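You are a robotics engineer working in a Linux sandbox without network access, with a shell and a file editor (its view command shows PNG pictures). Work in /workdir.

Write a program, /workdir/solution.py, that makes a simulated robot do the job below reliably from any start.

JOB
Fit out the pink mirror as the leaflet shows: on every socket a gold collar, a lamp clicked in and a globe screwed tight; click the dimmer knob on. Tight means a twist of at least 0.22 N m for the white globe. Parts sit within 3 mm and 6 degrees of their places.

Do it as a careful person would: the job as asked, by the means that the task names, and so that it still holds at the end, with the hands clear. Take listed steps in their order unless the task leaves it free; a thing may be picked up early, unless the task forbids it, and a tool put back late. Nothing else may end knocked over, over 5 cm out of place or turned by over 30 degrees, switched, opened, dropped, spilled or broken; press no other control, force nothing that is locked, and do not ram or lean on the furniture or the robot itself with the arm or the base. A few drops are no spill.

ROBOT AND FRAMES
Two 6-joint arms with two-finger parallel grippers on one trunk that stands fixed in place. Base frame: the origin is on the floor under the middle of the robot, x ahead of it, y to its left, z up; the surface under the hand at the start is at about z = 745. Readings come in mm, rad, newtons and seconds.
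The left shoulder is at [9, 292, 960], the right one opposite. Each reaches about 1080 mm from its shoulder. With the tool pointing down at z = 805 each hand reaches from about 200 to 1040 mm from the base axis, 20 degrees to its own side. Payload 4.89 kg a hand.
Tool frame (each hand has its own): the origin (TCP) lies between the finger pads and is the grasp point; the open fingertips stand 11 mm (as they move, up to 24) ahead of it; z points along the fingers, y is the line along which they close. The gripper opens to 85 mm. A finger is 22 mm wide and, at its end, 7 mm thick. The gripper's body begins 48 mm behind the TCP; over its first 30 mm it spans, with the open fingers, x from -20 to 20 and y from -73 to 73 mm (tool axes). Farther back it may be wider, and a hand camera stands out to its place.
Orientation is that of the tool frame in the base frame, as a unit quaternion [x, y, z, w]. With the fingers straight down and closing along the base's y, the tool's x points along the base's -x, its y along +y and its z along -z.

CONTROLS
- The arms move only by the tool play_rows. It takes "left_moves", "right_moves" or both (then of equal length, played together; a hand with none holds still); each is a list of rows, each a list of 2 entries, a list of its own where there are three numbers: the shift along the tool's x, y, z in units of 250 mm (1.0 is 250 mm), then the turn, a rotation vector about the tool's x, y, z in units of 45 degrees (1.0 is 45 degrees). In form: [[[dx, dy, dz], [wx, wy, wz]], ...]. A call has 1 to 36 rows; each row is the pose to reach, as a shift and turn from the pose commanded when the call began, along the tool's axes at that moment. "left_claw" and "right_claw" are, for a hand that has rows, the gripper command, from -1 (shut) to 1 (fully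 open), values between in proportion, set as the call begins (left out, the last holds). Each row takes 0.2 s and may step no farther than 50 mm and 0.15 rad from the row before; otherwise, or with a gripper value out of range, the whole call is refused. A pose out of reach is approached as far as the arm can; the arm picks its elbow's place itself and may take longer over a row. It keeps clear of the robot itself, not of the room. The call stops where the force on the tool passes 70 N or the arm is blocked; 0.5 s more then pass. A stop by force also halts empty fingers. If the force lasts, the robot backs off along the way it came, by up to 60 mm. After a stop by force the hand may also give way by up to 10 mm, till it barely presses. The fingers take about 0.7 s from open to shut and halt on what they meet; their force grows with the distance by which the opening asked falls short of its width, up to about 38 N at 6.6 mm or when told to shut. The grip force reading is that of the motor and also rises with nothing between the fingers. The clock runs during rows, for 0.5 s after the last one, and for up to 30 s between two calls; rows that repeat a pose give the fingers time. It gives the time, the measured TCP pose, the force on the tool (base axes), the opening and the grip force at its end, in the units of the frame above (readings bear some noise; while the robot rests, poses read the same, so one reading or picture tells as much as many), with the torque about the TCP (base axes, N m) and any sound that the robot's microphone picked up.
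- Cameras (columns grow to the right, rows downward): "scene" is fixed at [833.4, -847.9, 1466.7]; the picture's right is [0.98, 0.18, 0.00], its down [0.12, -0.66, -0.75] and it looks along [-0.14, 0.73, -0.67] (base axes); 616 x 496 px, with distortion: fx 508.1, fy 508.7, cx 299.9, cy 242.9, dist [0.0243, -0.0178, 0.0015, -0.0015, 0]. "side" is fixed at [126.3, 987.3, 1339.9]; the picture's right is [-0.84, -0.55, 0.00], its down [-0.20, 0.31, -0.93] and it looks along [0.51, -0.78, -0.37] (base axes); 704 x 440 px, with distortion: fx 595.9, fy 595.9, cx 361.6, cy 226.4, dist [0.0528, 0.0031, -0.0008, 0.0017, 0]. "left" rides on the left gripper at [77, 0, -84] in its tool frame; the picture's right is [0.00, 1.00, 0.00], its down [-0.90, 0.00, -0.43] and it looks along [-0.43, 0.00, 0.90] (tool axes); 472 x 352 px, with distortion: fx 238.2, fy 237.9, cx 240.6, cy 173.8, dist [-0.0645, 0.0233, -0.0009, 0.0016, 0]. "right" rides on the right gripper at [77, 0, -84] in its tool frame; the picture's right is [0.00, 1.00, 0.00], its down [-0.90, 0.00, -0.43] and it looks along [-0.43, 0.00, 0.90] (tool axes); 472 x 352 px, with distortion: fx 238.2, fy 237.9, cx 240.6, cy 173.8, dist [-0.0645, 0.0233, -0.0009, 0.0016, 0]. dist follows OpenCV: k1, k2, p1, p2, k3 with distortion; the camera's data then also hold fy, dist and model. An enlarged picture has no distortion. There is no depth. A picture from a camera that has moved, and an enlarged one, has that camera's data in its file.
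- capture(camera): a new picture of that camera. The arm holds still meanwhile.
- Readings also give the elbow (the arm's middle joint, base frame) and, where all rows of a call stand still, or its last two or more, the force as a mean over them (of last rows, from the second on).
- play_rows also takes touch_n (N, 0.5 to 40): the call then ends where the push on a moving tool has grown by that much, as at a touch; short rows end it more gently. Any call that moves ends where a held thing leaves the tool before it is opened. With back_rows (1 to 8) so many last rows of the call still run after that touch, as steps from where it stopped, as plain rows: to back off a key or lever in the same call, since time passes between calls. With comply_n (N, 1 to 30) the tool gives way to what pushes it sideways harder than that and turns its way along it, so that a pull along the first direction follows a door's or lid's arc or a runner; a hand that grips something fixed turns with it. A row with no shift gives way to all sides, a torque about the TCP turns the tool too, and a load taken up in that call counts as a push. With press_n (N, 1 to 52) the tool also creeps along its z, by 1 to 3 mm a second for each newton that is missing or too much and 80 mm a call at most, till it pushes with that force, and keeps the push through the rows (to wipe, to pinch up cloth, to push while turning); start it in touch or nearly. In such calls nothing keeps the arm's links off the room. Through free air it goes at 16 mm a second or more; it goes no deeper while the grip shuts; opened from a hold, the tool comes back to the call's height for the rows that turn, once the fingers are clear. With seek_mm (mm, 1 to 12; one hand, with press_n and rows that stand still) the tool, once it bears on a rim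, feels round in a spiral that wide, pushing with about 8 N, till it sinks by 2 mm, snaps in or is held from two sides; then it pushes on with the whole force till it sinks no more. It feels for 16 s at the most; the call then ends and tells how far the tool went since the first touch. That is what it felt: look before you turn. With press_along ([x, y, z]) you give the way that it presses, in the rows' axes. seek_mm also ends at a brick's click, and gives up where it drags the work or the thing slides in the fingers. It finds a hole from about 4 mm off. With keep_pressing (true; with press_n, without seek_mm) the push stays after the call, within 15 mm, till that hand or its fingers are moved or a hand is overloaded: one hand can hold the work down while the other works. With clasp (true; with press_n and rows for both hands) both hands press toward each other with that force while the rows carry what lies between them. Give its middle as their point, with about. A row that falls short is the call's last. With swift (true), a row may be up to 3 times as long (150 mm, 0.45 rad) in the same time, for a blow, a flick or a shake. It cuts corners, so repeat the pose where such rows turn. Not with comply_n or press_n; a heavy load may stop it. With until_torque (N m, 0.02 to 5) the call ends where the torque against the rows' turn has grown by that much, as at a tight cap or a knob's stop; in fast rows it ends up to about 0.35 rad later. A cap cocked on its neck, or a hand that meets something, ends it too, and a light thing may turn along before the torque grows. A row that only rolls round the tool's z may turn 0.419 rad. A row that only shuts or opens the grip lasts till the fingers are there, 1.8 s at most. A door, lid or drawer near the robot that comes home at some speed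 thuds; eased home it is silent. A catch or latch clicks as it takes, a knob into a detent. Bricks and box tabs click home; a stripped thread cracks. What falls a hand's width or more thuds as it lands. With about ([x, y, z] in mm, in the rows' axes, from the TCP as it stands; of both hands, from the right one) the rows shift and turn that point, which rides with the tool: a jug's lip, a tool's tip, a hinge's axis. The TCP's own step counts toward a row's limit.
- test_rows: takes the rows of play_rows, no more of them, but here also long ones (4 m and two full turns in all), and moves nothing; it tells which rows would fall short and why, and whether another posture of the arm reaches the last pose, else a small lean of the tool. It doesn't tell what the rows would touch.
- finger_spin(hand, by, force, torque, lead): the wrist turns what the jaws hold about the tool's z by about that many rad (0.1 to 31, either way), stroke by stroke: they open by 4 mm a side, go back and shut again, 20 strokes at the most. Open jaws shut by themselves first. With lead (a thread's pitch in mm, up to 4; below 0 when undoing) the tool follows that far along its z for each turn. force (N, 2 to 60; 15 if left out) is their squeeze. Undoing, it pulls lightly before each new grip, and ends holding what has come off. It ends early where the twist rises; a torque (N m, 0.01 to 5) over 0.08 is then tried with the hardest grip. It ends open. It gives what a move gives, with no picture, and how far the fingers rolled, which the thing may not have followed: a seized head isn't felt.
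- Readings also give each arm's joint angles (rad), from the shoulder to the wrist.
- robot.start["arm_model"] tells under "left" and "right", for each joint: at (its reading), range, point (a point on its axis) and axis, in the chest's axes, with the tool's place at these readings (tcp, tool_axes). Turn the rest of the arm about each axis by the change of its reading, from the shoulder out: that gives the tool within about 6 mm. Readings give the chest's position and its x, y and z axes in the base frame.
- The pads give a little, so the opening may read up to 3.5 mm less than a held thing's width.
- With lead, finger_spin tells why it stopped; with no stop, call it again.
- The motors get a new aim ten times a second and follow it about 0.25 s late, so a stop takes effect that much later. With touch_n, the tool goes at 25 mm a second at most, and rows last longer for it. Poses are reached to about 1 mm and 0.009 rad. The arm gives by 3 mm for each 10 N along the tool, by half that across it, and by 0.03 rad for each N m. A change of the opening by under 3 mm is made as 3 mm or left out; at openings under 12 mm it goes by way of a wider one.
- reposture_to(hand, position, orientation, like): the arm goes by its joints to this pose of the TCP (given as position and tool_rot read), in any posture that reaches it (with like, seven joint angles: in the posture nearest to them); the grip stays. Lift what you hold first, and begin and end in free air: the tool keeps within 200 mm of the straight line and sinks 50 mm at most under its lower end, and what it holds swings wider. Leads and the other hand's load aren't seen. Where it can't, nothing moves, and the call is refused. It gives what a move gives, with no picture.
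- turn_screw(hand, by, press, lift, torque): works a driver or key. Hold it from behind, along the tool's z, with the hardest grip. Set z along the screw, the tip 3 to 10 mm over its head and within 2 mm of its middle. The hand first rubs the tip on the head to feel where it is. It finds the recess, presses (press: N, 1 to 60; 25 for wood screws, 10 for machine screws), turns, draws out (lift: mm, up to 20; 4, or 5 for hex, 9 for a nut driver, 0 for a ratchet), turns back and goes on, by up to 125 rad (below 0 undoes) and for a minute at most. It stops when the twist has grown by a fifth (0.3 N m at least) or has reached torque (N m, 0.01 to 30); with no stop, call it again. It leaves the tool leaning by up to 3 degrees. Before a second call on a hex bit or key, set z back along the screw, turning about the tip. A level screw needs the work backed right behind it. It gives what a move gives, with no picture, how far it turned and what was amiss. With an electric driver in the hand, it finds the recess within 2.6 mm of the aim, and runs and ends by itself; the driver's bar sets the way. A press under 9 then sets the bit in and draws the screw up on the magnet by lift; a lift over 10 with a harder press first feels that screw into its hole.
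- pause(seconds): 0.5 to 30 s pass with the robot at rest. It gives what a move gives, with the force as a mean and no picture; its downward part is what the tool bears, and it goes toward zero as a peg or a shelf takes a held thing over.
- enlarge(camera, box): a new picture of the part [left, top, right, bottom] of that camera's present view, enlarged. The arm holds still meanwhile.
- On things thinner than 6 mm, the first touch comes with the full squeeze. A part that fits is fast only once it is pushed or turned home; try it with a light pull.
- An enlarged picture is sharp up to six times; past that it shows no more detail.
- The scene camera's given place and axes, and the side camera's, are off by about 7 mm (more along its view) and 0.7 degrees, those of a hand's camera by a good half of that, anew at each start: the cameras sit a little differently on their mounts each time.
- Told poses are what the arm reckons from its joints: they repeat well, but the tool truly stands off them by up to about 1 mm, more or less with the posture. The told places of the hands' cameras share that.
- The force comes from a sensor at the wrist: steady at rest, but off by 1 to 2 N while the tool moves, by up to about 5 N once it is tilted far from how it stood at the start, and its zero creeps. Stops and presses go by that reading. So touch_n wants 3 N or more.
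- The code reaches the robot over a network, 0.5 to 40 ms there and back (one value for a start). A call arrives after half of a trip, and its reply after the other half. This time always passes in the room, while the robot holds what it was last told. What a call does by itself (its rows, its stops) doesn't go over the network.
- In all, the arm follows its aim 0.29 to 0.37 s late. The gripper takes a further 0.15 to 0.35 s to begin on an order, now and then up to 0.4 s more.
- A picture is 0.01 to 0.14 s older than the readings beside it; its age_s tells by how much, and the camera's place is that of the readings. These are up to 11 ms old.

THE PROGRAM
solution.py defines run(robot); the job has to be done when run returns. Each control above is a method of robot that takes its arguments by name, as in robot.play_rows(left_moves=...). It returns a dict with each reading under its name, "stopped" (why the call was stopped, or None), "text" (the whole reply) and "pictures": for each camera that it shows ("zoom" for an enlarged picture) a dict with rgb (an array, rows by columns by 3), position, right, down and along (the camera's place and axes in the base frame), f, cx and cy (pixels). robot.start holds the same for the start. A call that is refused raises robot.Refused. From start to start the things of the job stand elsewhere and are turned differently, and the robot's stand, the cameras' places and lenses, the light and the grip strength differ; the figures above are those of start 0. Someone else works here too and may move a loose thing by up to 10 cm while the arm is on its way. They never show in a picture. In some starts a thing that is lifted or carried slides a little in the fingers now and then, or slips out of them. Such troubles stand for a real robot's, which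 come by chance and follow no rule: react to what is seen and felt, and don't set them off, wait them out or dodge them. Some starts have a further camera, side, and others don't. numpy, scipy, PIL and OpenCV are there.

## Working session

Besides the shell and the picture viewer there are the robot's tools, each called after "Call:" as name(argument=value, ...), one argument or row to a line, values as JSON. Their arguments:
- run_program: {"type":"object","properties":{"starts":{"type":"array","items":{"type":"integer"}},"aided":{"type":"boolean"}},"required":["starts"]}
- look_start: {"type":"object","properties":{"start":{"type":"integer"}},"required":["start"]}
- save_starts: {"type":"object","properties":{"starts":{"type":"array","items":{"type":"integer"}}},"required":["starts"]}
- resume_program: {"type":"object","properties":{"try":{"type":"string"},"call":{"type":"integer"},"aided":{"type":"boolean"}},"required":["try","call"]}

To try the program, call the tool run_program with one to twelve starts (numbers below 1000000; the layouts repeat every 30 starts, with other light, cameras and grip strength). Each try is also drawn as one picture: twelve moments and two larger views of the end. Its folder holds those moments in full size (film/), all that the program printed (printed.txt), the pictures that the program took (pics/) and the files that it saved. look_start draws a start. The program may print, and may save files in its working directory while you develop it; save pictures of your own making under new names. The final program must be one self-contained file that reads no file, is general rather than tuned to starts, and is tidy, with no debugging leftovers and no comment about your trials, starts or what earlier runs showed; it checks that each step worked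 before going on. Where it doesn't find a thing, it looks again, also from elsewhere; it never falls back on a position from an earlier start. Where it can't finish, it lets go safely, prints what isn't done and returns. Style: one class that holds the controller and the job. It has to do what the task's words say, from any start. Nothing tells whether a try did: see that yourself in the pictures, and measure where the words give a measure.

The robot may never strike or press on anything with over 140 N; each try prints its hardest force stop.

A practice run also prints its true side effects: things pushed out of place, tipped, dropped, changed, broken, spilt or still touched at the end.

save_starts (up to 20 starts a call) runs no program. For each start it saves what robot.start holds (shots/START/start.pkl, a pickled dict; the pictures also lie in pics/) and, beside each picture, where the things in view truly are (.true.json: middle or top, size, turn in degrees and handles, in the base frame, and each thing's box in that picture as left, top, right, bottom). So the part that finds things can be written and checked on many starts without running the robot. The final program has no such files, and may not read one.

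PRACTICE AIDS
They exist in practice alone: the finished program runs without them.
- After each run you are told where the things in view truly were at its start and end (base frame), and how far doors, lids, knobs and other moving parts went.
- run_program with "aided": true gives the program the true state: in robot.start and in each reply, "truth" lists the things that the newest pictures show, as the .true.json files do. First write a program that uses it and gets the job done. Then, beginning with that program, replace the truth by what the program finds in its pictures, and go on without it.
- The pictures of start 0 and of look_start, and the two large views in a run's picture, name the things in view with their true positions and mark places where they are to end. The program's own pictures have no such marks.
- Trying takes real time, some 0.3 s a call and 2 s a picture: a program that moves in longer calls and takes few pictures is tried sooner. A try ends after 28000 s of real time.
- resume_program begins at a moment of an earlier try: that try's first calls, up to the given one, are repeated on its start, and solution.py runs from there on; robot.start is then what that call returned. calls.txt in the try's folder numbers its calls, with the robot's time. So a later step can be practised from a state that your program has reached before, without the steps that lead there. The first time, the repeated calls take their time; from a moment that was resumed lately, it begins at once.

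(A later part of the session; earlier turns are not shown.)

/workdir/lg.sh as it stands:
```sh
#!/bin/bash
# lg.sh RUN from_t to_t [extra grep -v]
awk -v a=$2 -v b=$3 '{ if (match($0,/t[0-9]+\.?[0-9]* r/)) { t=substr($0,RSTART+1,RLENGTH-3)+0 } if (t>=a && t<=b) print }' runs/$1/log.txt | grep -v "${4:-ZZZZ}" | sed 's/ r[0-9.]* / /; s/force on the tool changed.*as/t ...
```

```bash
cd /workdir; W=260 ./lg.sh 022_start37 682 736; echo; W=200 ./lg.sh 022_start37 953 997; echo;  W=200 ./lg.sh 022_start37 1202 1262 | grep -v park
```

```text
@t682 pick globe [ 669.4 -425.6 774.8] tilt 78 right pass cost 0.7 lean 12 open 57 place 5
 #435 t684.4 travel<pick r n6 claw=0.34 p[668.6 -425.6 830.8] F[0.0 0.6 0.4] T-0.02 w57.2/0 q-0.09 
 FIT92 pick globe q0.55 d[-0.8 0.2 -0. ] tilt0.3
 #437 t687.1 feel<pick r n10 touch_n=5 p[667.4 -424.7 782.6] F[-0.4 0.7 0.3] T-0.03 w57.2/0 q-0.09 
 #438 t689.1 set_grip<close_on r n1 claw=-1.0 p[667.3 -424.8 782.6] F[-0.2 0.8 0.2] T-0.04 w43.9/36 q-0.09 
 #439 t690.0 pick<pick r n1 p[666.5 -424.8 827.1] F[0.1 0.9 -0.2] T-0.05 w43.9/37 q-0.09 
@t690 held right [30.7 -0. 7.7] axis [-57.3 0.1 0.4] blade 11
 #440 t693.7 travel<hand_over r n15 p[532.5 15.8 915.1] F[0.5 2.4 -1.1] T0.05 w43.9/36 q-1.21 
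 #441 t698.0 hand_over l n18 claw=0.46 p[529.6 66.3 955.8] F[-2.1 -1.9 0.1] T0.2 w61.9/0 q0.14 
 FIT93 gauge globe q0.46 d[24.2 4.9 -5.2] tilt42.9
 #444 t700.9 settle<hand_over l n9 p[526.2 30.9 921.1] F[4.8 16.1 11.7] T0.17 w61.6/0 q0.75 
 #445 t702.0 settle<hand_over l n2 p[525.7 28.2 917.8] F[6.0 26.0 21.9] T0.06 w61.6/0 q0.75 
 #446 t704.2 set_grip<close_on l n1 claw=-1.0 p[524.8 26.6 917.8] F[3.5 19.4 22.0] T0.4 w42.8/36 q0.74 
 #447 t707.4 set_grip<hand_over r n1 claw=0.5 p[532.7 4.6 897.0] F[9.1 2.8 -8.5] T0.16 w63.5/0 q-1.25 
 #448 t708.5 hand_over r n4 claw=1.0 p[537.7 1.4 925.2] F[6.5 4.2 -4.2] T0.06 w84.4/0 q-1.25 row 3 (left) force on the tool passed its limit at 80 
@t708 TROUBLE RuntimeError the right hand was stopped: stopped in row 3 (left hand): the force on the tool passed its limit at 80 N (the readings are from after the stop) (hand on the other arm); the commanded pose is now the measured one
 #449 t709.4 set_grip<let_go r n1 claw=1.0 p[537.3 1.5 925.1] F[4.8 3.3 -3.2] T0.13 w84.8/0 q-1.25 
 #450 t710.5 let_go<free_hands r n2 p[536.5 -30.8 957.1] F[0.5 2.5 -1.1] T0.03 w85.1/0 q-1.33 
 #451 t714.6 park<travel r n17 p[448.0 -740.2 958.3] F[-0.2 0.9 0.1] T-0.02 w85.1/0 q-0.27 
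 #452 t717.9 travel<set_down l n13 p[464.6 16.5 831.7] F[-0.3 -0.1 -0.3] T0.0 w42.8/36 q-0.24 
 #453 t720.6 feel<set_down l n11 touch_n=5 p[464.3 16.6 792.1] F[-0.3 -0.2 -0.6] T0.01 w42.8/36 q-0.23 row 11 (left) touch 
 #454 t721.5 set_down<free_hands l n1 p[464.2 16.8 793.3] F[-0.8 -0.7 -0.8] T0.01 w42.8/36 q-0.23 
 #455 t723.0 set_grip<let_go l n1 claw=0.31 p[464.2 16.8 793.4] F[-0.6 -0.7 -0.6] T0.01 w55.6/0 q-0.23 
 #456 t724.1 let_go<set_down l n2 p[464.1 16.7 838.1] F[-0.4 -0.1 -0.7] T-0.01 w55.6/0 q-0.24 
@t724 fit_one globe vacant [0 1 2 3 5] known 5 ck 724.1
 #457 t728.7 park<travel l n18 p[452.7 739.8 959.2] F[-0.3 -0.1 -0.3] T0.01 w55.6/0 q-0.26 
 #458 t733.4 travel<look_down r n20 claw=1.0 p[512.7 33.5 905.0] F[-0.3 0.5 -0.2] T-0.02 w85.1/0 q-0.75 
 #460 t735.4 travel<look_down r n6 claw=1.0 p[425.5 55.1 904.6] F[0.3 0.3 -0.2] T0.01 w85.1/0 q-0.63 
 STOCK94 g[465 20 766] 79 q0.81
@t735 pick globe [465.2 19.7 765.7] tilt 79 left pass cost 0.7 lean 12 open 57 place 5

@t953 pick globe [ 657.8 -500.9 765.7] tilt 78 right pass cost 1.0 lean 12 open 57 place 3
 #588 t956.3 travel<pick r n12 claw=0.34 p[657.2 -501.9 821.6] F[-0.4 0.5 -0.3] T-0.02 w57.2/0 q-1.73 
 FIT109 pick globe q0.54 d[-0.5 -0.3 -0. ] tilt0.8
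 #590 t959.1 feel<pick r n10 touch_n=5 p[657.7 -503.2 773.3] F[-0.6 0.9 -0.2] T-0.04 w57.2/0 q-1.73 
 #591 t961.0 set_grip<close_on r n1 claw=-1.0 p[657.4 -503.1 773.2] F[-0.5 0.7 0.4] T-0.03 w43.9/37 q-1.73 
 #592 t961.9 pick<pick r n1 p[657.0 -502.7 818.2] F[-0.3 0.6 -0.3] T-0.04 w43.9/37 q-1.73 
@t962 held right [30.3 0.2 7.7] axis [-57.3 -0.4 -0. ] blade 99
 #593 t965.5 travel<hand_over r n14 p[528.5 16.2 913.6] F[0.0 2.4 -0.9] T0.0 w43.9/36 q-1.23 
 #594 t969.9 hand_over l n18 claw=0.46 p[532.7 66.7 956.0] F[-2.3 -2.8 -0.4] T0.23 w61.6/0 q0.14 
 FIT110 gauge globe q0.45 d[23.2 8.7 -6.6] tilt37.4
@t970 TROUBLE RuntimeError the globe lies badly in the right hand
 #597 t974.0 park<travel l n15 p[446.8 739.0 962.0] F[-0.9 -0.8 -0.1] T0.01 w61.6/0 q-0.27 
 #598 t976.9 travel<set_down r n11 p[462.4 19.5 820.6] F[-1.0 0.4 0.0] T0.03 w43.9/36 q-0.14 
 #599 t979.8 feel<set_down r n11 touch_n=5 p[461.9 19.1 774.6] F[-0.9 0.5 1.4] T0.03 w43.9/36 q-0.14 row 11 (right) touch 
 #600 t980.7 set_down<free_hands r n1 p[461.9 19.1 774.6] F[-0.3 0.4 0.8] T0.02 w43.9/37 q-0.14 
 #601 t982.0 set_grip<let_go r n1 claw=0.34 p[461.9 19.1 774.6] F[-0.7 0.1 0.7] T0.02 w56.3/0 q-0.14 
 #602 t983.1 let_go<set_down r n2 p[459.5 27.9 819.6] F[-0.8 0.2 -0.4] T-0.03 w56.9/0 q-0.13 
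@t983 fit_one globe vacant [0 1 3] known 3 ck 983.1
 #603 t988.7 park<travel r n19 p[450.8 -738.9 958.8] F[-0.4 0.2 -0.1] T-0.01 w56.3/0 q-0.27 
 #604 t994.1 travel<look_down l n19 claw=1.0 p[427.1 -18.7 906.5] F[-1.1 -1.2 -0.4] T0.0 w85.1/0 q-0.64 
 #606 t996.1 travel<look_down l n6 claw=1.0 p[513.1 7.7 906.7] F[-1.0 -1.2 -0.4] T0.0 w85.1/0 q-0.76 
 STOCK111 g[459 12 767] 75 q0.69
@t996 pick globe [459.3 12.3 766.8] tilt 75 right pass cost 1.0 lean 12 open 57 place 3

 #722 t1202.5 travel<look_down r n9 claw=1.0 p[883.5 -332.9 905.1] F[-1.6 0.7 0.5] T0.01 w85.1/0 q0.37 
 STOCK125 g[ 876 -361 766] 79 q0.81
@t1202 pick globe [ 875.8 -360.8 765.6] tilt 79 right pass cost 9.1 lean 24 open 50 place 1
 #724 t1206.3 travel<pick r n13 claw=0.18 p[871.4 -361.3 820.8] F[-1.0 0.4 0.5] T-0.03 w50.4/0 q-0.09 
 FIT126 pick globe q0.38 d[-0. 0.2 -0. ] tilt0.8
 #726 t1209.1 feel<pick r n10 touch_n=5 p[872.4 -360.8 773.6] F[-0.7 1.2 0.4] T-0.08 w50.4/0 q-0.09 
 #727 t1211.0 set_grip<close_on r n1 claw=-1.0 p[872.3 -360.8 773.6] F[-1.0 1.1 0.3] T-0.07 w44.5/36 q-0.09 
 #728 t1212.0 pick<pick r n1 p[872.1 -361.0 817.5] F[-1.9 1.2 0.0] T-0.09 w44.5/37 q-0.09 
@t1212 held right [27.5 12.2 3.3] axis [-51.6 -22.8 10.2] blade -19
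 #729 t1216.0 travel<hand_over r n17 p[531.0 15.7 913.0] F[-0.9 2.7 -1.1] T-0.11 w44.5/37 q-1.63 
 #730 t1220.3 hand_over l n18 claw=0.46 p[532.8 73.2 948.0] F[-2.6 -3.1 0.1] T0.28 w62.5/0 q0.09 
 FIT127 gauge globe q0.44 d[ -0.2 -16.7 -3.3] tilt105.4
 #733 t1222.2 settle<hand_over l n4 p[532.0 29.2 910.7] F[-1.9 -2.8 -0.4] T0.23 w61.9/0 q0.16 
 #734 t1223.3 settle<hand_over l n2 p[530.5 30.4 910.8] F[-2.6 -2.6 -0.9] T0.32 w62.5/0 q0.16 
 #735 t1225.5 set_grip<close_on l n1 claw=-1.0 p[530.8 30.1 912.0] F[-2.5 -3.3 3.0] T0.24 w44.5/37 q0.15 
 #736 t1226.8 set_grip<hand_over r n1 claw=0.52 p[531.0 15.9 913.1] F[-0.6 2.9 -0.9] T-0.09 w64.8/0 q-1.63 
 #737 t1228.0 hand_over r n3 claw=1.0 p[530.7 -18.5 941.4] F[-0.8 3.3 -0.8] T-0.09 w84.8/0 q-1.73 
 FIT128 gauge globe q0.37 d[-4.7 -9. -9.4] tilt96.0
@t1228 held left [-0.3 3.2 39.7] axis [ 0.3 -5.1 -57.1] blade 93
@t1228 install left 1 ck 1228.0
 #741 t1235.6 travel<hover l n9 p[648.3 25.8 908.8] F[-0.8 -0.8 -0.8] T0.01 w44.5/36 q0.59 
 FIT129 hover LAMP_ON_SOCKET q0.53 d[0. 0.3 0. ] tilt0.0
 FIT130 has_slid globe q0.62 d[-0.7 -1.1 -0.3] tilt0.7
@t1236 held left [ 0.6 2.3 40. ] axis [ -0. -4.5 -57.1] blade 93
 #744 t1237.2 settle<line_up l n4 p[629.1 23.7 874.9] F[-0.5 -2.0 -0.4] T0.04 w44.5/36 q0.58 
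@t1237 middle [627.8 22.6 802.9] off [0. 0.1 0. ]
 short 42.7
 #745 t1239.6 feel<lower l n10 touch_n=5 p[629.2 23.9 843.0] F[-0.9 -0.3 -0.9] T0.03 w44.5/37 q0.58 row 9 (left) touch w 
 short 10.8
 #746 t1257.3 press<set_globe_on l n12 press_n=8 seek_mm=4 p[628.3 27.9 838.0] F[4.4 -6.4 -1.5] T0.02 w43.6/35 q0.55 ['the left tool went since the first touch: [-0.2 3.4 -1.2]']
 #747 t1258.2 press<set_globe_on l n1 p[628.0 28.0 838.0] F[3.5 -6.1 -1.0] T0.02 w43.6/35 q0.55 
 short 5.8
 #748 t1259.5 feel<lower l n5 touch_n=5 p[628.0 28.0 838.0] F[0.9 -3.2 -1.1] T0.02 w43.6/35 q0.55 row 4 (left) touch w 
 short 5.8
 #749 t1260.8 set_grip<regrip l n1 claw=0.32 p[626.2 29.2 838.3] F[-0.3 -1.0 -0.8] T0.03 w56.0/0 q0.55 
 #750 t1261.7 regrip<screw_tight l n1 p[625.4 24.7 834.2] F[-0.8 -1.2 -0.8] T0.02 w56.0/0 q0.58 
```

```bash
cd /workdir; W=200 ./lg.sh 022_start37 1324 1345; grep -n 'FIT.*globe' runs/022_start37/log.txt | cut -d: -f2- | tr -s ' ' | tr '\n' ';'
```

```text
 #785 t1324.4 travel<look_down r n4 claw=1.0 p[576.5 -336.5 914.6] F[-1.4 0.3 -0.3] T-0.01 w84.8/0 q0.29 
 STOCK132 k[ 536 -369 762] 0 q0.56
@t1324 pick knob [ 535.8 -369. 761.7] tilt 0 right fit cost -0.3 lean 0 open 38 place 6
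 #787 t1326.9 travel<pick r n7 claw=-0.11 p[535.7 -368.9 827.9] F[-1.9 0.7 0.2] T0.01 w37.6/0 q-0.18 
 FIT133 pick knob q0.57 d[-0. 0. -0.] tilt0.0
 #789 t1329.7 feel<pick r n10 touch_n=5 p[536.0 -369.1 781.0] F[-1.0 0.7 0.5] T-0.01 w37.6/0 q-0.18 
 #790 t1331.0 set_grip<close_on r n1 claw=-1.0 p[536.0 -369.1 780.9] F[-1.4 0.8 0.2] T0.0 w24.8/37 q-0.18 
 #791 t1331.9 pick<pick r n1 p[536.1 -369.2 826.0] F[-1.5 1.6 -0.7] T-0.02 w24.8/0 q-0.18 
@t1332 held right [ 0.1 0. 27.2] axis [ 0.2 -0.1 -57.3] blade -180
@t1332 install right 6 ck 1331.9
 #792 t1332.9 travel<hover r n13 p[536.1 -369.0 881.1] F[-1.7 0.8 -0.3] T-0.02 w0.0/30 q-0.17 row 2 (right) held thing left the tool; the commanded 
@t1333 TROUBLE RuntimeError the right hand was stopped: stopped in row 2 (right hand): the held thing left the tool; the commanded pose is now the measured one
 #793 t1334.4 set_grip<let_go r n1 claw=-0.25 p[536.3 -369.0 881.1] F[-1.6 0.8 -0.4] T-0.03 w32.0/0 q-0.17 
 #794 t1335.5 let_go<free_hands r n2 p[536.3 -369.1 926.5] F[-1.4 0.7 -0.1] T-0.01 w32.0/0 q-0.18 
 #795 t1337.8 travel<look_down r n8 claw=1.0 p[540.9 -363.3 999.5] F[-1.5 0.7 -0.4] T-0.02 w85.1/0 q-0.97 
 STOCK134 k[ 536 -372 761] 0 q0.62
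@t1338 fit_one knob vacant [6] known 1 ck 1337.8
 #797 t1340.7 travel<look_down r n7 claw=1.0 p[566.4 -413.6 914.5] F[-1.3 0.7 0.4] T-0.01 w85.1/0 q-0.36 
 #799 t1342.3 travel<look_down r n4 claw=1.0 p[556.9 -324.0 914.9] F[-1.2 0.8 -0.3] T-0.01 w85.1/0 q-0.18 
 STOCK135 k[ 537 -372 762] 0 q0.55
@t1342 pick knob [ 536.5 -371.7 762.1] tilt 0 right fit cost -0.3 lean 0 open 38 place 6
 #801 t1344.6 travel<pick r n6 claw=-0.11 p[536.0 -371.8 829.1] F[-1.3 0.5 -0.1] T0.01 w38.3/0 q-0.18 
 FIT136 pick knob q0.59 d[ 0.1 0.1 -0. ] tilt0.0
 FIT86 pick globe q0.89 d[-0.1 -0. -0. ] tilt0.0; FIT87 gauge globe q0.57 d[ -5.9 8.9 -10.4] tilt96.4; FIT89 has_slid globe q0.76 d[-1.6 -0.1 -1.5] tilt0.1; FIT90 is_on globe q0.90 d[-0.3 -0.8 0. ] tilt0.0; FIT92 pick globe q0.55 d[-0.8 0.2 -0. ] tilt0.3; FIT93 gauge globe q0.46 d[24.2 4.9 -5.2] tilt42.9; FIT95 pick globe q0.51 d[-0.5 0.6 -0. ] tilt1.2; FIT96 gauge globe q0.42 d[-2.2 13. -4.8] tilt96.9; FIT97 gauge globe q0.50 d[-4.1 9.4 -9.3] tilt78.8; FIT99 has_slid globe q0.84 d[-1.5 -1.7 0. ] tilt0.4; FIT100 is_on globe q0.92 d[-0.1 -0.4 -0. ] tilt0.0; FIT102 pick globe q0.40 d[-0.3 0.3 -0. ] tilt0.9; FIT103 gauge globe q0.46 d[ 0.5 -10.1 -8.3] tilt90.8; FIT104 gauge globe q0.38 d[ -4.7 -8.5 -10.1] tilt97.7; FIT106 has_slid globe q0.52 d[ 0.3 -0.5 0.8] tilt0.2; FIT107 is_on globe q0.72 d[-0.5 -0.2 0. ] tilt0.0; FIT109 pick globe q0.54 d[-0.5 -0.3 -0. ] tilt0.8; FIT110 gauge globe q0.45 d[23.2 8.7 -6.6] tilt37.4; FIT112 pick globe q0.41 d[-0.7 -2. -0. ] tilt1.6; FIT113 gauge globe q0.40 d[ -1.3 -13.1 -5. ] tilt101.9; FIT114 gauge globe q0.42 d[ 3.7 -10.1 -9. ] tilt79.5; FIT116 has_slid globe q0.72 d[-0.5 -1.7 0.5] tilt1.8; FIT117 is_on globe q0.62 d[-0.2 0.1 0. ] tilt0.0; FIT119 pick globe q0.36 d[ 1.1 0.8 -0. ] tilt0.5; FIT120 gauge globe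 q0.42 d[ 0.3 -14.9 -4.4] tilt104.9; FIT121 gauge globe q0.35 d[ 5.3 -9.2 -9.4] tilt77.1; FIT123 has_slid globe q0.54 d[-0.8 -1.6 0.1] tilt1.6; FIT124 is_on globe q0.71 d[-0.2 -0. 0. ] tilt0.0; FIT126 pick globe q0.38 d[-0. 0.2 -0. ] tilt0.8; FIT127 gauge globe q0.44 d[ -0.2 -16.7 -3.3] tilt105.4; FIT128 gauge globe q0.37 d[-4.7 -9. -9.4] tilt96.0; FIT130 has_slid globe q0.62 d[-0.7 -1.1 -0.3] tilt0.7; FIT131 is_on globe q0.62 d[-2. -1.3 0. ] tilt0.0;
```

```bash
cd /workdir && wc -l src/*.py && cat src/a_head.py
```

```text
  520 src/a_head.py
  485 src/b_job.py
  574 src/b_work.py
    4 src/c_run.py
   24 src/d_a.py
    2 src/d_full.py
   23 src/d_survey.py
   93 src/dev.py
 1725 total
"""Fit out the pink vanity mirror: six collars, six lamps, six globes, then the knob.

Things are found by fitting their known outlines to pictures from the hand cameras. A part that
stands is picked from above and fitted by the same hand. One that lies is picked by one hand and
passed to the other, which then holds it along its axis. One that is out of reach, or lies
awkwardly, is first set down on a free spot. Lengths are in mm and angles in rad.
"""
from functools import lru_cache
from types import SimpleNamespace as Record

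import cv2
import numpy as np
from scipy import ndimage
from scipy.optimize import least_squares
from scipy.spatial.transform import Rotation

HANDS = ("left", "right")
OTHER = {"left": "right", "right": "left"}
SIDE = {"left": 1.0, "right": -1.0}
UP = np.array([0.0, 0.0, 1.0])

# Heights over the top of the mat.
TABLE, FACE, SOCKET_TOP, TRAVEL = -9.0, 30.0, 50.0, 156.0
# In the mirror's axes: the tops of the six sockets and of the dimmer's shaft.
POSTS = np.array([(x, y, SOCKET_TOP) for x in (78, 0, -78) for y in (115, -115)] + [(-85, 0, 42)])
PLACES = {"collar": range(6), "lamp": range(6), "globe": range(6), "knob": [6]}
# The height of each part's origin when it is just clear of its place, and when it is home.
CLEAR = {"collar": 54.0, "lamp": 61.0, "globe": 82.0, "knob": 46.0}
HOME = {"collar": 30.0, "lamp": 50.0, "globe": 39.3, "knob": 31.0}
PITCH = 2.0  # of the globes' thread
TIGHT = 0.35  # N m, safely over the 0.22 that is asked for
WRIST = 2.85  # how far the wrist is rolled to either side
CLASH = 24.0  # a grip that costs more than this would touch something
ELBOW_ROOM = 415.0  # a hand takes nothing that lies nearer than this to the other arm's foot


# ---------------------------------------------------------------- geometry

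def unit(v):
    v = np.asarray(v, float)
    return v / np.maximum(np.linalg.norm(v, axis=-1, keepdims=True), 1e-9)


def rot(vector):
    return Rotation.from_rotvec(vector).as_matrix()


def rotvec(matrix):
    return Rotation.from_matrix(matrix).as_rotvec()


def angle(a, b):
    return np.arccos(np.clip(unit(a) @ unit(b), -1, 1))


def swing(a, b):
    """The shortest rotation vector that takes direction a to direction b."""
    return unit(np.cross(a, b)) * angle(a, b)


def frame(z, x):
    """Axes with this z, and with x as near to the given one as can be."""
    z = unit(z)
    y = unit(np.cross(z, x))
    return np.column_stack([np.cross(y, z), y, z])


def heading(yaw):
    return np.stack([np.cos(yaw), np.sin(yaw), 0 * yaw], -1)


def bearing(v):
    return np.arctan2(v[1], v[0])


def apart(a, b):
    """Distance as seen from above."""
    return np.linalg.norm(np.asarray(a)[..., :2] - np.asarray(b)[..., :2], axis=-1)


def turns(count):
    return np.arange(count) * 2 * np.pi / count


def spin(by):
    return rot(UP * by)


def circle(radius, height, count):
    return heading(turns(count)) * radius + UP * height


def lattice(xs, ys, z=0.0):
    x, y = np.meshgrid(xs, ys, indexing="ij")
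    return np.stack([x, y, np.full(x.shape, z)], -1).astype(float)


def placed(pose, local):
    """A point given in the axes of a pose, in the axes that the pose is given in."""
    return pose.p + local @ pose.R.T


def compose(outer, inner):
    return Record(p=placed(outer, inner.p), R=outer.R @ inner.R)


def relative(outer, pose):
    return Record(p=(pose.p - outer.p) @ outer.R, R=outer.R.T @ pose.R)


def shifted(pose, by):
    return Record(p=pose.p + by, R=pose.R)


def within(points, plate, margin=0.0):
    """Whether the points lie over a rectangular plate (p, R, half sizes)."""
    local = (points - plate.p) @ plate.R
    return (np.abs(local[..., :2]) < plate.half + margin).all(-1)


# ---------------------------------------------------------------- shapes

def rectangle(x0, x1, y0, y1, z):
    corners = [(x0, y0, z), (x1, y0, z), (x1, y1, z), (x0, y1, z)]
    return list(zip(corners, corners[1:] + corners[:1]))


def model(gap, rings=(), drums=(), ball=None, block=None, lines=(), bore=0.0, core=0.0, **facts):
    """A rigid shape round its z axis, with sample points on its edges.

    rings are (height, radius), drums (bottom, top, radius), ball (height, radius), block
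    (bottom, top, half length, half width) and lines pairs of end points.
    """
    lines = list(lines)
    if block:
        low, high, a, b = block
        bottom, top = rectangle(-a, a, -b, b, low), rectangle(-a, a, -b, b, high)
        lines += bottom + top + [(u[0], v[0]) for u, v in zip(bottom, top)]
    points, tangents = [np.zeros((0, 3))], [np.zeros((0, 3))]
    for height, radius in rings:
        ring = circle(radius, height, int(2 * np.pi * radius / gap))
        points.append(ring)
        tangents.append(unit(np.cross(UP, ring)))
    for start, end in np.array(lines, float):
        count = int(2 * np.linalg.norm(end - start) / gap) + 1
        points.append(start + np.outer((np.arange(count) + 0.5) / count, end - start))
        tangents.append(np.tile(unit(end - start), (count, 1)))
    walls = [(height, radius, side) for low, high, radius in drums
             for height in np.arange(low + gap / 4, high, gap / 2) for side in (1, -1)]
    return Record(points=np.vstack(points), tangents=np.vstack(tangents), drums=drums, ball=ball,
                  walls=np.reshape(walls, (-1, 3)), block=block, bore=bore, core=core, **facts)


def inside(shape, points, slack):
    x, y, height = np.moveaxis(points, -1, 0)
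    radius = np.hypot(x, y)
    hit = np.zeros(height.shape, bool)
    for low, high, outer in shape.drums:
        hit |= ((height > low + slack) & (height < high - slack) & (radius < outer - slack)
                & (radius >= shape.bore))
    if shape.ball:
        hit |= np.hypot(radius, height - shape.ball[0]) < shape.ball[1] - slack
    if shape.block:
        low, high, a, b = shape.block
        hit |= ((height > low + slack) & (height < high - slack) & (np.abs(x) < a - slack)
                & (np.abs(y) < b - slack))
    return hit


def outline(shape, eyes):
    """Edge points, their tangents and which of them show, for each eye in the shape's axes."""
    height, radius, side = shape.walls.T
    across = np.maximum(np.hypot(eyes[:, :1], eyes[:, 1:2]), radius)
    grazing = heading(np.arctan2(eyes[:, 1:2], eyes[:, :1]) + side * np.arccos(radius / across))
    points = [np.tile(shape.points, (len(eyes), 1, 1)),
              grazing * radius[:, None] + UP * height[:, None]]
    tangents = [np.tile(shape.tangents, (len(eyes), 1, 1)), 0 * grazing + UP]
    if shape.ball:
        centre, radius = UP * shape.ball[0], shape.ball[1]
        sight = eyes[:, None] - centre
        sine = radius / np.linalg.norm(sight, axis=-1, keepdims=True)
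        sight = unit(sight)
        u = unit(np.cross(sight, [0.8, 0.55, 0.25]))
        spokes = np.cos(turns(48))[:, None] * u + np.sin(turns(48))[:, None] * np.cross(sight, u)
        points.append(centre + radius * (spokes * np.sqrt(1 - sine ** 2) + sight * sine))
        tangents.append(np.cross(sight, spokes))
    points = np.concatenate(points, 1)
    steps = np.array([0, 1, 2.5, 5, 8, 12, 18, 26])
    sight_lines = points[:, :, None] + unit(eyes[:, None] - points)[:, :, None] * steps[:, None]
    hidden = inside(shape, sight_lines, 0.15 - 0.08 * steps * bool(shape.ball)).any(-1)
    return points, np.concatenate(tangents, 1), ~hidden


# A part's origin is the middle of the face that it sits on. core is the height of the point by
# which it is spotted, spots are points that show its tint, and poses are the ways that it rests
# as (tilt of its axis in degrees, number of headings to try, height of the core). The odd poses
# can only be told from two views.
LAMP_BODY = dict(rings=[(0, 7.5), (10, 7.5), (25.2, 6.8), (27, 5)],
                 drums=[(0, 10, 7.5), (10, 25.2, 6.8)], core=18.0, tint="yellow",
                 spots=circle(4, 23, 6))
SHAPES = {
    "collar": model(3.0, rings=[(9, 20.5), (9, 12.7), (0, 20.5)], drums=[(0, 9, 20.5)], bore=11.5,
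                    core=6.0, tint="gold", spots=circle(16.5, 9, 10),
                    poses=[(0, 1, 6)], odd_poses=[(20, 8, 7)]),
    "lamp": model(2.0, **LAMP_BODY, poses=[(93, 16, 7), (0, 1, 30)],
                  odd_poses=[(120, 12, 7), (65, 12, 12)]),
    "globe": model(3.0, rings=[(0, 15.3), (0, 11.5)], drums=[(0, 15, 15.3)], ball=(30.5, 22.5),
                   core=30.5, tint="white", spots=circle(10, 30.5, 6),
                   poses=[(82, 18, 22), (0, 1, 30.5)]),
    "knob": model(2.5, rings=[(0, 12.5), (14.8, 12.5), (15.8, 11.5)], drums=[(0, 14.8, 12.5)],
                  core=8.0, tint="black", spots=circle(7, 8, 6),
                  poses=[(0, 1, 8), (28, 12, 9)], odd_poses=[(90, 12, 12.5)]),
    "holder": model(4.0, block=(0, 12, 9, 11), core=10.0, tint="brown",
                    spots=lattice([-7, 7], [-9, 0, 9], 12).reshape(-1, 3), poses=[(0, 4, 10)]),
}
# Close to the fingers, shadows and highlights spoil a part's tint.
UNTINTED = {kind: Record(**dict(vars(shape), tint=None)) for kind, shape in SHAPES.items()}
BALL = model(3.0, ball=(30.5, 22.5), core=30.5, tint=None)
BLADED_LAMP = model(2.0, **dict(LAMP_BODY, tint=None), block=(-8, 0, 5, 1.4))
SOCKET = model(1.5, rings=[(0, 9.8), (-1, 10.7)], drums=[(-8, -1, 10.7)],
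               lines=2 * rectangle(-1.92, 1.92, -5.4, 5.4, 0), tint="white", spots=circle(7.5, 0, 8))
LAMP_ON_SOCKET = model(2.0, rings=LAMP_BODY["rings"] + [(0, 9.8), (-1, 10.7)],
                       drums=LAMP_BODY["drums"] + [(-8, -1, 10.7)], core=10.0, tint="yellow",
                       spots=LAMP_BODY["spots"])
SHAFT = model(0.8, rings=[(0, 2), (-1, 3)], drums=[(-11, -1, 3)], tint=None)
GLASS = model(12.0, lines=rectangle(-58, 100, -82, 82, FACE + 2), tint=None)


def skin(shape):
    """Points all over a shape's surface."""
    drums, parts = list(shape.drums), []
    if shape.ball:
        centre, radius = shape.ball
        drums += [(centre + radius * np.cos(a), centre + radius * np.cos(a), radius * np.sin(a))
                  for a in np.arange(0.05, np.pi, 1.2 / radius)]
    for low, high, radius in drums:
        parts += [circle(radius, height, int(6 * radius) + 1) for height in np.arange(low, high + 0.5)]
        parts += [circle(r, height, int(6 * r) + 1) for height in (low, high) if high > low
                  for r in np.arange(shape.bore, radius)]
    if shape.block:
        _, high, a, b = shape.block
        parts.append(lattice(np.arange(-a, a + 0.5), np.arange(-b, b + 0.5), high).reshape(-1, 3))
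    return np.vstack(parts)


SKINS = {kind: skin(shape) for kind, shape in SHAPES.items()}
SKINS["lamp"] = np.vstack([SKINS["lamp"]] + [circle(4, -height, 20) for height in range(9)])
STUMP = skin(Record(drums=[(-1, 0, 11)], bore=0, ball=None, block=None))
STANDING = {"collar": 0.1, "lamp": 0.4, "knob": 0.15}  # seen tilts that mean upright
RADIUS = {"collar": 20.5, "lamp": 7.5, "globe": 22.5, "knob": 12.5, "holder": 10.0}


# ---------------------------------------------------------------- grips

def fingertip(width):
    """How far the fingertips stand ahead of the TCP at this opening."""
    return np.interp(width, [15, 30, 45, 60, 85], [24.3, 23.6, 22.1, 19.0, 10.9])


def finger_corners(width, side):
    profile = ((-0.7, 0.5), (8, 0.5), (15, -6), (-0.7, -50), (15, -50))
    return np.array([(x, side * (width / 2 + y), fingertip(width) + z)
                     for x in (-11.5, 11.5) for y, z in profile])


@lru_cache(maxsize=None)
def hand_outline(width, opening):
    """Points on the side of the hand that leads, as it shuts from an opening to a width."""
    tip, pad = fingertip(width), np.linspace(-11, 11, 7)
    finger = [lattice(pad, np.linspace(width / 2 + 1, opening / 2 + 7.5, 6), tip),
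              lattice(pad, opening / 2 + np.array([4, 10.5, 14]), fingertip(opening) - 5),
              lattice([-11, 11], opening / 2 + np.array([0, 7, 14]), tip - 20),
              lattice([-14, 0, 14], opening / 2 + np.array([18, 25, 33]), tip - 40),
              lattice([-20, 0, 20], [0, 20, 40, 60, 73], -48),
              lattice([-58, 60, 80, 105], [0, 24], -60),
              lattice([-60, 0, 60], [0, 60], -150)]
    half = np.vstack([points.reshape(-1, 3) for points in finger])
    return np.vstack([half, half * [1, -1, 1]])


def ways_to_grip(kind, axis):
    """Every grip worth weighing for a part whose axis points this way.

    A grip's use is "fit" if the part can go onto the mirror as held, "pass" if the other hand can
    take it over along its axis, and "shift" if it only serves to move the part elsewhere. Its
    offset leads from the part's origin to the TCP.
    """
    grips = []

    def add(use, R, point, width, depths, cost):
        lean = np.degrees(angle(R[:, 2], -UP))
        for shallower, depth in enumerate(depths):
            for play, tightness in ((13, 0), (6, 2)):
                grips.append(Record(use=use, R=R, width=width, opening=width + play,
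                                    offset=point + R[:, 2] * (depth - fingertip(width)),
                                    cost=cost + 0.06 * lean + 2 * shallower ** 2 + tightness))

    leans = [rot([0, lean, 0]) for lean in np.radians([0, 12, -12, 24, -24, 36, -36])]
    if axis[2] > 0.75:
        width, depths = {"collar": (41, (-1.3, -3, -4.5)), "knob": (25, (-3, -6, -9)),
                         "lamp": (13.5, (-13,)), "globe": (44, (-17.8,))}[kind]
        for direction in heading(turns(24)):
            add("fit", frame(-axis, direction), 0 * axis, width, depths, 0)
            for lean in leans[:5]:
                R = frame(-UP, direction) @ lean
                if abs(R[:, 1] @ axis) < 0.15 and kind != "lamp":
                    add("shift", R, axis * max(0, -depths[0] - 3), width,
                        [depth + max(0, -depths[0] - 3) for depth in depths], 1)
        return grips
    width, depths, heights, skews = {
        "collar": (41, (8, 4), (4.5,), (0,)), "knob": (25, (10, 6), (-5, 8), (0,)),
        "lamp": (15, (6.2, 4.7, 3.4), (0, 6, 12, 20, 27, -5), (0, 10, -10)),
        "globe": (44, (14, 9, 5), (30.5,), (0, 12, -12, 24, -24, 35, -35))}[kind]
    for skew in skews:
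        for way in (-1, 1):
            for lean in leans:
                R = spin(np.radians(skew)) @ frame(-UP, way * axis) @ lean
                spread = np.degrees(angle(R[:, 2], -axis))
                for height in heights:
                    passes = way < 0 and height == heights[0] and 80 < spread < 122 and abs(skew) < 30
                    add("pass" if passes and kind != "collar" else "shift", R, axis * height, width,
                        depths, 0.06 * abs(skew) + 0.08 * abs(spread - 94))
    if kind == "lamp" and abs(axis[2]) < 0.3:
        for way in (-1, 1):
            R = frame(-UP, way * np.cross(UP, axis))
            for aside in (0, 6, -6):
                add("shift", R, axis * 9.5 + R[:, 0] * aside, 35, depths[:2], 3 + abs(aside) / 6)
    return grips


# ---------------------------------------------------------------- pictures

def place_camera(picture, mount):
    """The camera of a picture, corrected for how it sits on its mount (shift and turn)."""
    u, _, vt = np.linalg.svd(np.column_stack([picture[k] for k in ("right", "down", "along")]))
    return Record(eye=np.asarray(picture["position"]) + u @ vt @ mount[:3],
                  axes=u @ vt @ rot(mount[3:]), focus=picture["f"],
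                  centre=np.array([picture["cx"], picture["cy"]]), picture=picture)


def table_colour(picture):
    """The colour of the plain, light surfaces that fill most of a wide picture."""
    rgb = picture["rgb"].reshape(-1, 3) + 1.0
    light = rgb[rgb.sum(1) > np.median(rgb.sum(1))]
    return np.median(light / light[:, 1:2], 0) * np.median(light[:, 1])


def develop(view, white):
    """Add to a view the masks of its tints and its edge field (doubled-angle gradient)."""
    blur = np.interp(view.focus, [400, 1400], [0.9, 1.3])
    rgb = cv2.GaussianBlur((view.picture["rgb"] / white).astype(np.float32), (0, 0), blur)
    total = rgb.sum(-1) + 0.1
    red, yellow = (rgb[..., 0] - rgb[..., 1]) / total, (rgb[..., 1] - rgb[..., 2]) / total
    grey = (np.abs(red) < 0.04) & (np.abs(yellow) < 0.045)
    view.tints = {name: mask.astype(np.float32) for name, mask in dict(
        gold=(yellow > 0.12) | ((yellow > 0.04) & (total > 3.8)), yellow=yellow > 0.19,
        brown=(yellow > 0.04) & (yellow < 0.15) & (red > 0.03) & (total < 3.8),
        pink=(red > 0.05) & (yellow < 0.03), blue=red + yellow < -0.08,
        white=grey & (total > 1.2), black=(red + yellow > -0.1) & (yellow < 0.05) & (red < 0.04) & (total < 1.7),
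    ).items()}
    gx, gy = (cv2.Sobel(np.sqrt(rgb), cv2.CV_32F, *order) for order in ((1, 0), (0, 1)))
    noise = 8 * np.median((gx * gx + gy * gy).sum(-1)) + 0.003
    view.edges = np.dstack([(gx * gx - gy * gy).sum(-1), (2 * gx * gy).sum(-1)]) / noise
    view.size = np.array(rgb.shape[1::-1])
    view.clear = np.pad(np.ones(view.size[::-1] - 6, np.uint8), 3)
    return view


def project(view, points):
    local = (points - view.eye) @ view.axes
    return local[..., :2] / np.maximum(local[..., 2:], 1.0) * view.focus + view.centre


def sample(image, pixels, kind=cv2.INTER_LINEAR):
    grid = pixels.reshape(len(pixels), -1, 2).astype(np.float32)
    return cv2.remap(image, grid, None, kind).reshape(pixels.shape[:-1] + image.shape[2:])


def shows(view, points):
    """Whether the points lie in the picture and are not masked out."""
    return sample(view.clear, project(view, points), cv2.INTER_NEAREST) > 0


def mask_out(view, corners):
    """Rule out the part of a view that the body with these corners covers."""
    if ((corners - view.eye) @ view.axes[:, 2] > 20).all():
        cv2.fillConvexPoly(view.clear, cv2.convexHull(project(view, corners).astype(np.int32)), 0)


def edge_evidence(view, pixels, along, kind=cv2.INTER_LINEAR):
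    """0 to 1: how clearly an edge runs through the pixels in the direction along."""
    field = sample(view.edges, pixels, kind)
    x, y = np.moveaxis(unit(along), -1, 0)
    energy = 2 * (field[..., 0] * (y * y - x * x) - field[..., 1] * 2 * x * y)
    energy = np.maximum(energy - np.hypot(field[..., 0], field[..., 1]), 0)
    return energy / (energy + 1)


def roundness(view, centres, radius):
    """How much of the outline of a ball at each centre the picture shows."""
    sight = unit(centres - view.eye)[:, :, None]
    u = unit(np.cross(sight, [1, 0, 0]))
    spokes = np.cos(turns(20))[:, None] * u + np.sin(turns(20))[:, None] * np.cross(sight, u)
    rim = centres[:, :, None] + spokes * radius
    along = project(view, rim + np.cross(sight, spokes)) - project(view, rim)
    return np.max([edge_evidence(view, project(view, rim + spokes * slack), along)
                   for slack in (-1.2, 0, 1.2)], 0).mean(-1)


FLAT = (0.02, 0.02, 1e4, 1e7, 1e7, 2)  # a hold that keeps a thing level and at its height


def fit(shape, views, p, R, reaches, hold=(0.02, 0.02, 0.02, 2, 2, 2)):
    """Pull guessed poses onto the pictures' edges and return the best, with its quality (0 to 1).

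    reaches are the search widths of the rounds; hold is how stiffly each guess keeps its place
    along and about x, y and z.
    """
    p, R = np.reshape(p, (-1, 3)), np.reshape(R, (-1, 3, 3))
    moved = np.zeros((len(p), 6))
    for reach in reaches:
        pixel = min(np.linalg.norm(p[0] - view.eye) / view.focus for view in views)
        reach = max(reach, 2 * pixel)
        steps = np.linspace(-reach, reach, 2 * int(np.clip(reach / pixel, 7, 20)) + 1)
        jacobian, peaks, seen = [], [], []
        for view in views:
            local, tangent, visible = outline(shape, np.einsum("bij,bi->bj", R, view.eye - p))
            arm, tangent = local @ R.transpose(0, 2, 1), tangent @ R.transpose(0, 2, 1)
            points = arm + p[:, None]
            normal = unit(np.cross(tangent, points - view.eye))
            pixels = project(view, points)[:, :, None]
            along = project(view, points + tangent)[:, :, None] - pixels
            across = project(view, points + normal)[:, :, None] - pixels
            evidence = edge_evidence(view, pixels + across * steps[:, None], along, cv2.INTER_CUBIC)
            middle = evidence[..., 1:-1]
            crest = (middle >= evidence[..., :-2]) & (middle > evidence[..., 2:])
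            seen.append(visible & shows(view, points))
            peaks.append(middle * crest * seen[-1][..., None])
            jacobian.append(np.concatenate([normal, np.cross(arm, normal)], -1))
        jacobian, peaks, seen = (np.concatenate(each, 1) for each in (jacobian, peaks, seen))
        change = np.zeros((len(p), 6, 1))
        for width in (0.6, 0.45, 0.35, 0.3):
            pull = peaks * np.exp(-0.5 * ((steps[1:-1] - jacobian @ change) / (width * reach)) ** 2)
            target = (pull @ steps[1:-1] / (pull.sum(-1) + 1e-6))[..., None]
            weighted = (jacobian * pull.max(-1, keepdims=True)).transpose(0, 2, 1)
            change = np.linalg.solve(weighted @ jacobian + np.diag(hold),
                                     weighted @ target - (moved * hold)[..., None])
        moved = moved + change[..., 0]
        p, R = p + change[:, :3, 0], rot(change[:, 3:, 0]) @ R
        quality = pull.max(-1).sum(1) / np.maximum(seen.sum(1), 20)
        tint = np.ones(len(p))
        if shape.tint:
            spots = p[:, None] + shape.spots @ R.transpose(0, 2, 1)
            tint = mosaic(views, spots, shape.tint).mean(1)
        quality = quality * np.minimum(1, 0.2 + tint)
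        best = np.argsort(-(quality - 0.25) * seen.sum(1))[:len(p) // 3 + 1]
        p, R, moved, quality = p[best], R[best], moved[best], quality[best]
    return Record(p=p[0], R=R[0], quality=quality[0])


def closure(shape, views, pose):
    """How well the weaker sides of a fitted outline show, from 0 to 1."""
    sums, counts = np.zeros(8), np.zeros(8)
    for view in views:
        local, tangent, visible = (each[0] for each in outline(shape, (view.eye - pose.p)[None] @ pose.R))
        points, tangent = placed(pose, local), tangent @ pose.R.T
        pixels, keep = project(view, points), visible & shows(view, points)
        along = project(view, points + tangent) - pixels
        evidence = np.max([edge_evidence(view, pixels + unit(along[:, ::-1] * [1, -1]) * slack, along)
                           for slack in (-1, 0, 1)], 0)
        sectors = (bearing((pixels - project(view, placed(pose, UP * shape.core))).T) * 4 / np.pi % 8).astype(int)
        sums += np.bincount(sectors[keep], evidence[keep], 8)
        counts += np.bincount(sectors[keep], minlength=8)
    return np.sort(sums / np.maximum(counts, 1))[1:5].mean()


def scatter(pose, shifts, rotations=((0, 0, 0),), pivot=0.0):
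    """Guesses round a pose: every shift with every turn about the point at this height."""
    pivots = np.repeat(placed(pose, UP * pivot) + np.reshape(shifts, (-1, 3)), len(rotations), 0)
    axes = np.tile(rot(rotations) @ pose.R, (np.size(shifts) // 3, 1, 1))
    return pivots - axes[:, :, 2] * pivot, axes


def square(half, count):
    return lattice(*[np.linspace(-half, half, count)] * 2)


def mosaic(views, ground, tint):
    """The share of the views in which each point of the ground has this tint."""
    return (sum(sample(view.tints[tint], project(view, ground)) * shows(view, ground) for view in views)
            / np.maximum(sum(shows(view, ground) for view in views), 1)).astype(np.float32)


def guesses(shape, poses, locate):
    """Guesses for these ways to rest; locate gives the core's place from its height."""
    places, axes = [], []
    for tilt, count, height in poses:
        for yaw in turns(count) / (2 if shape.block else 1):
            axes.append(spin(yaw) @ rot([0, np.radians(tilt), 0]))
            places.append(locate(height) - axes[-1][:, 2] * shape.core)
    return np.array(places), np.array(axes)


def spot(kind, view, ground, step):
    """Points of a lattice over the ground at which a thing of this kind seems to lie."""
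    shape = SHAPES[kind]
    points = ground + UP * shape.poses[0][2]
    tint = mosaic([view], points, shape.tint)
    radius = apart(lattice(*[np.arange(-12, 13) * step] * 2), UP)
    inner, outer, needed = {"collar": (12, 20, 0.55), "lamp": (0, 5.5, 0.45), "globe": (0, 16, 0.8),
                            "knob": (0, 10, 0.8), "holder": (0, 9, 0.55)}[kind]
    patch = (radius >= inner) & (radius <= outer)
    response = cv2.filter2D(tint, -1, patch / patch.sum(), borderType=cv2.BORDER_CONSTANT)
    likely = response > needed
    if kind == "globe":
        response = roundness(view, points, shape.ball[1])
        likely &= response > 0.3
    response = ndimage.gaussian_filter(response, 0.6 if kind == "globe" else 1.5)
    peaks = likely & (response == ndimage.maximum_filter(response, int(1.6 * outer / step) | 1))
    return points[peaks][np.argsort(-response[peaks])]
```

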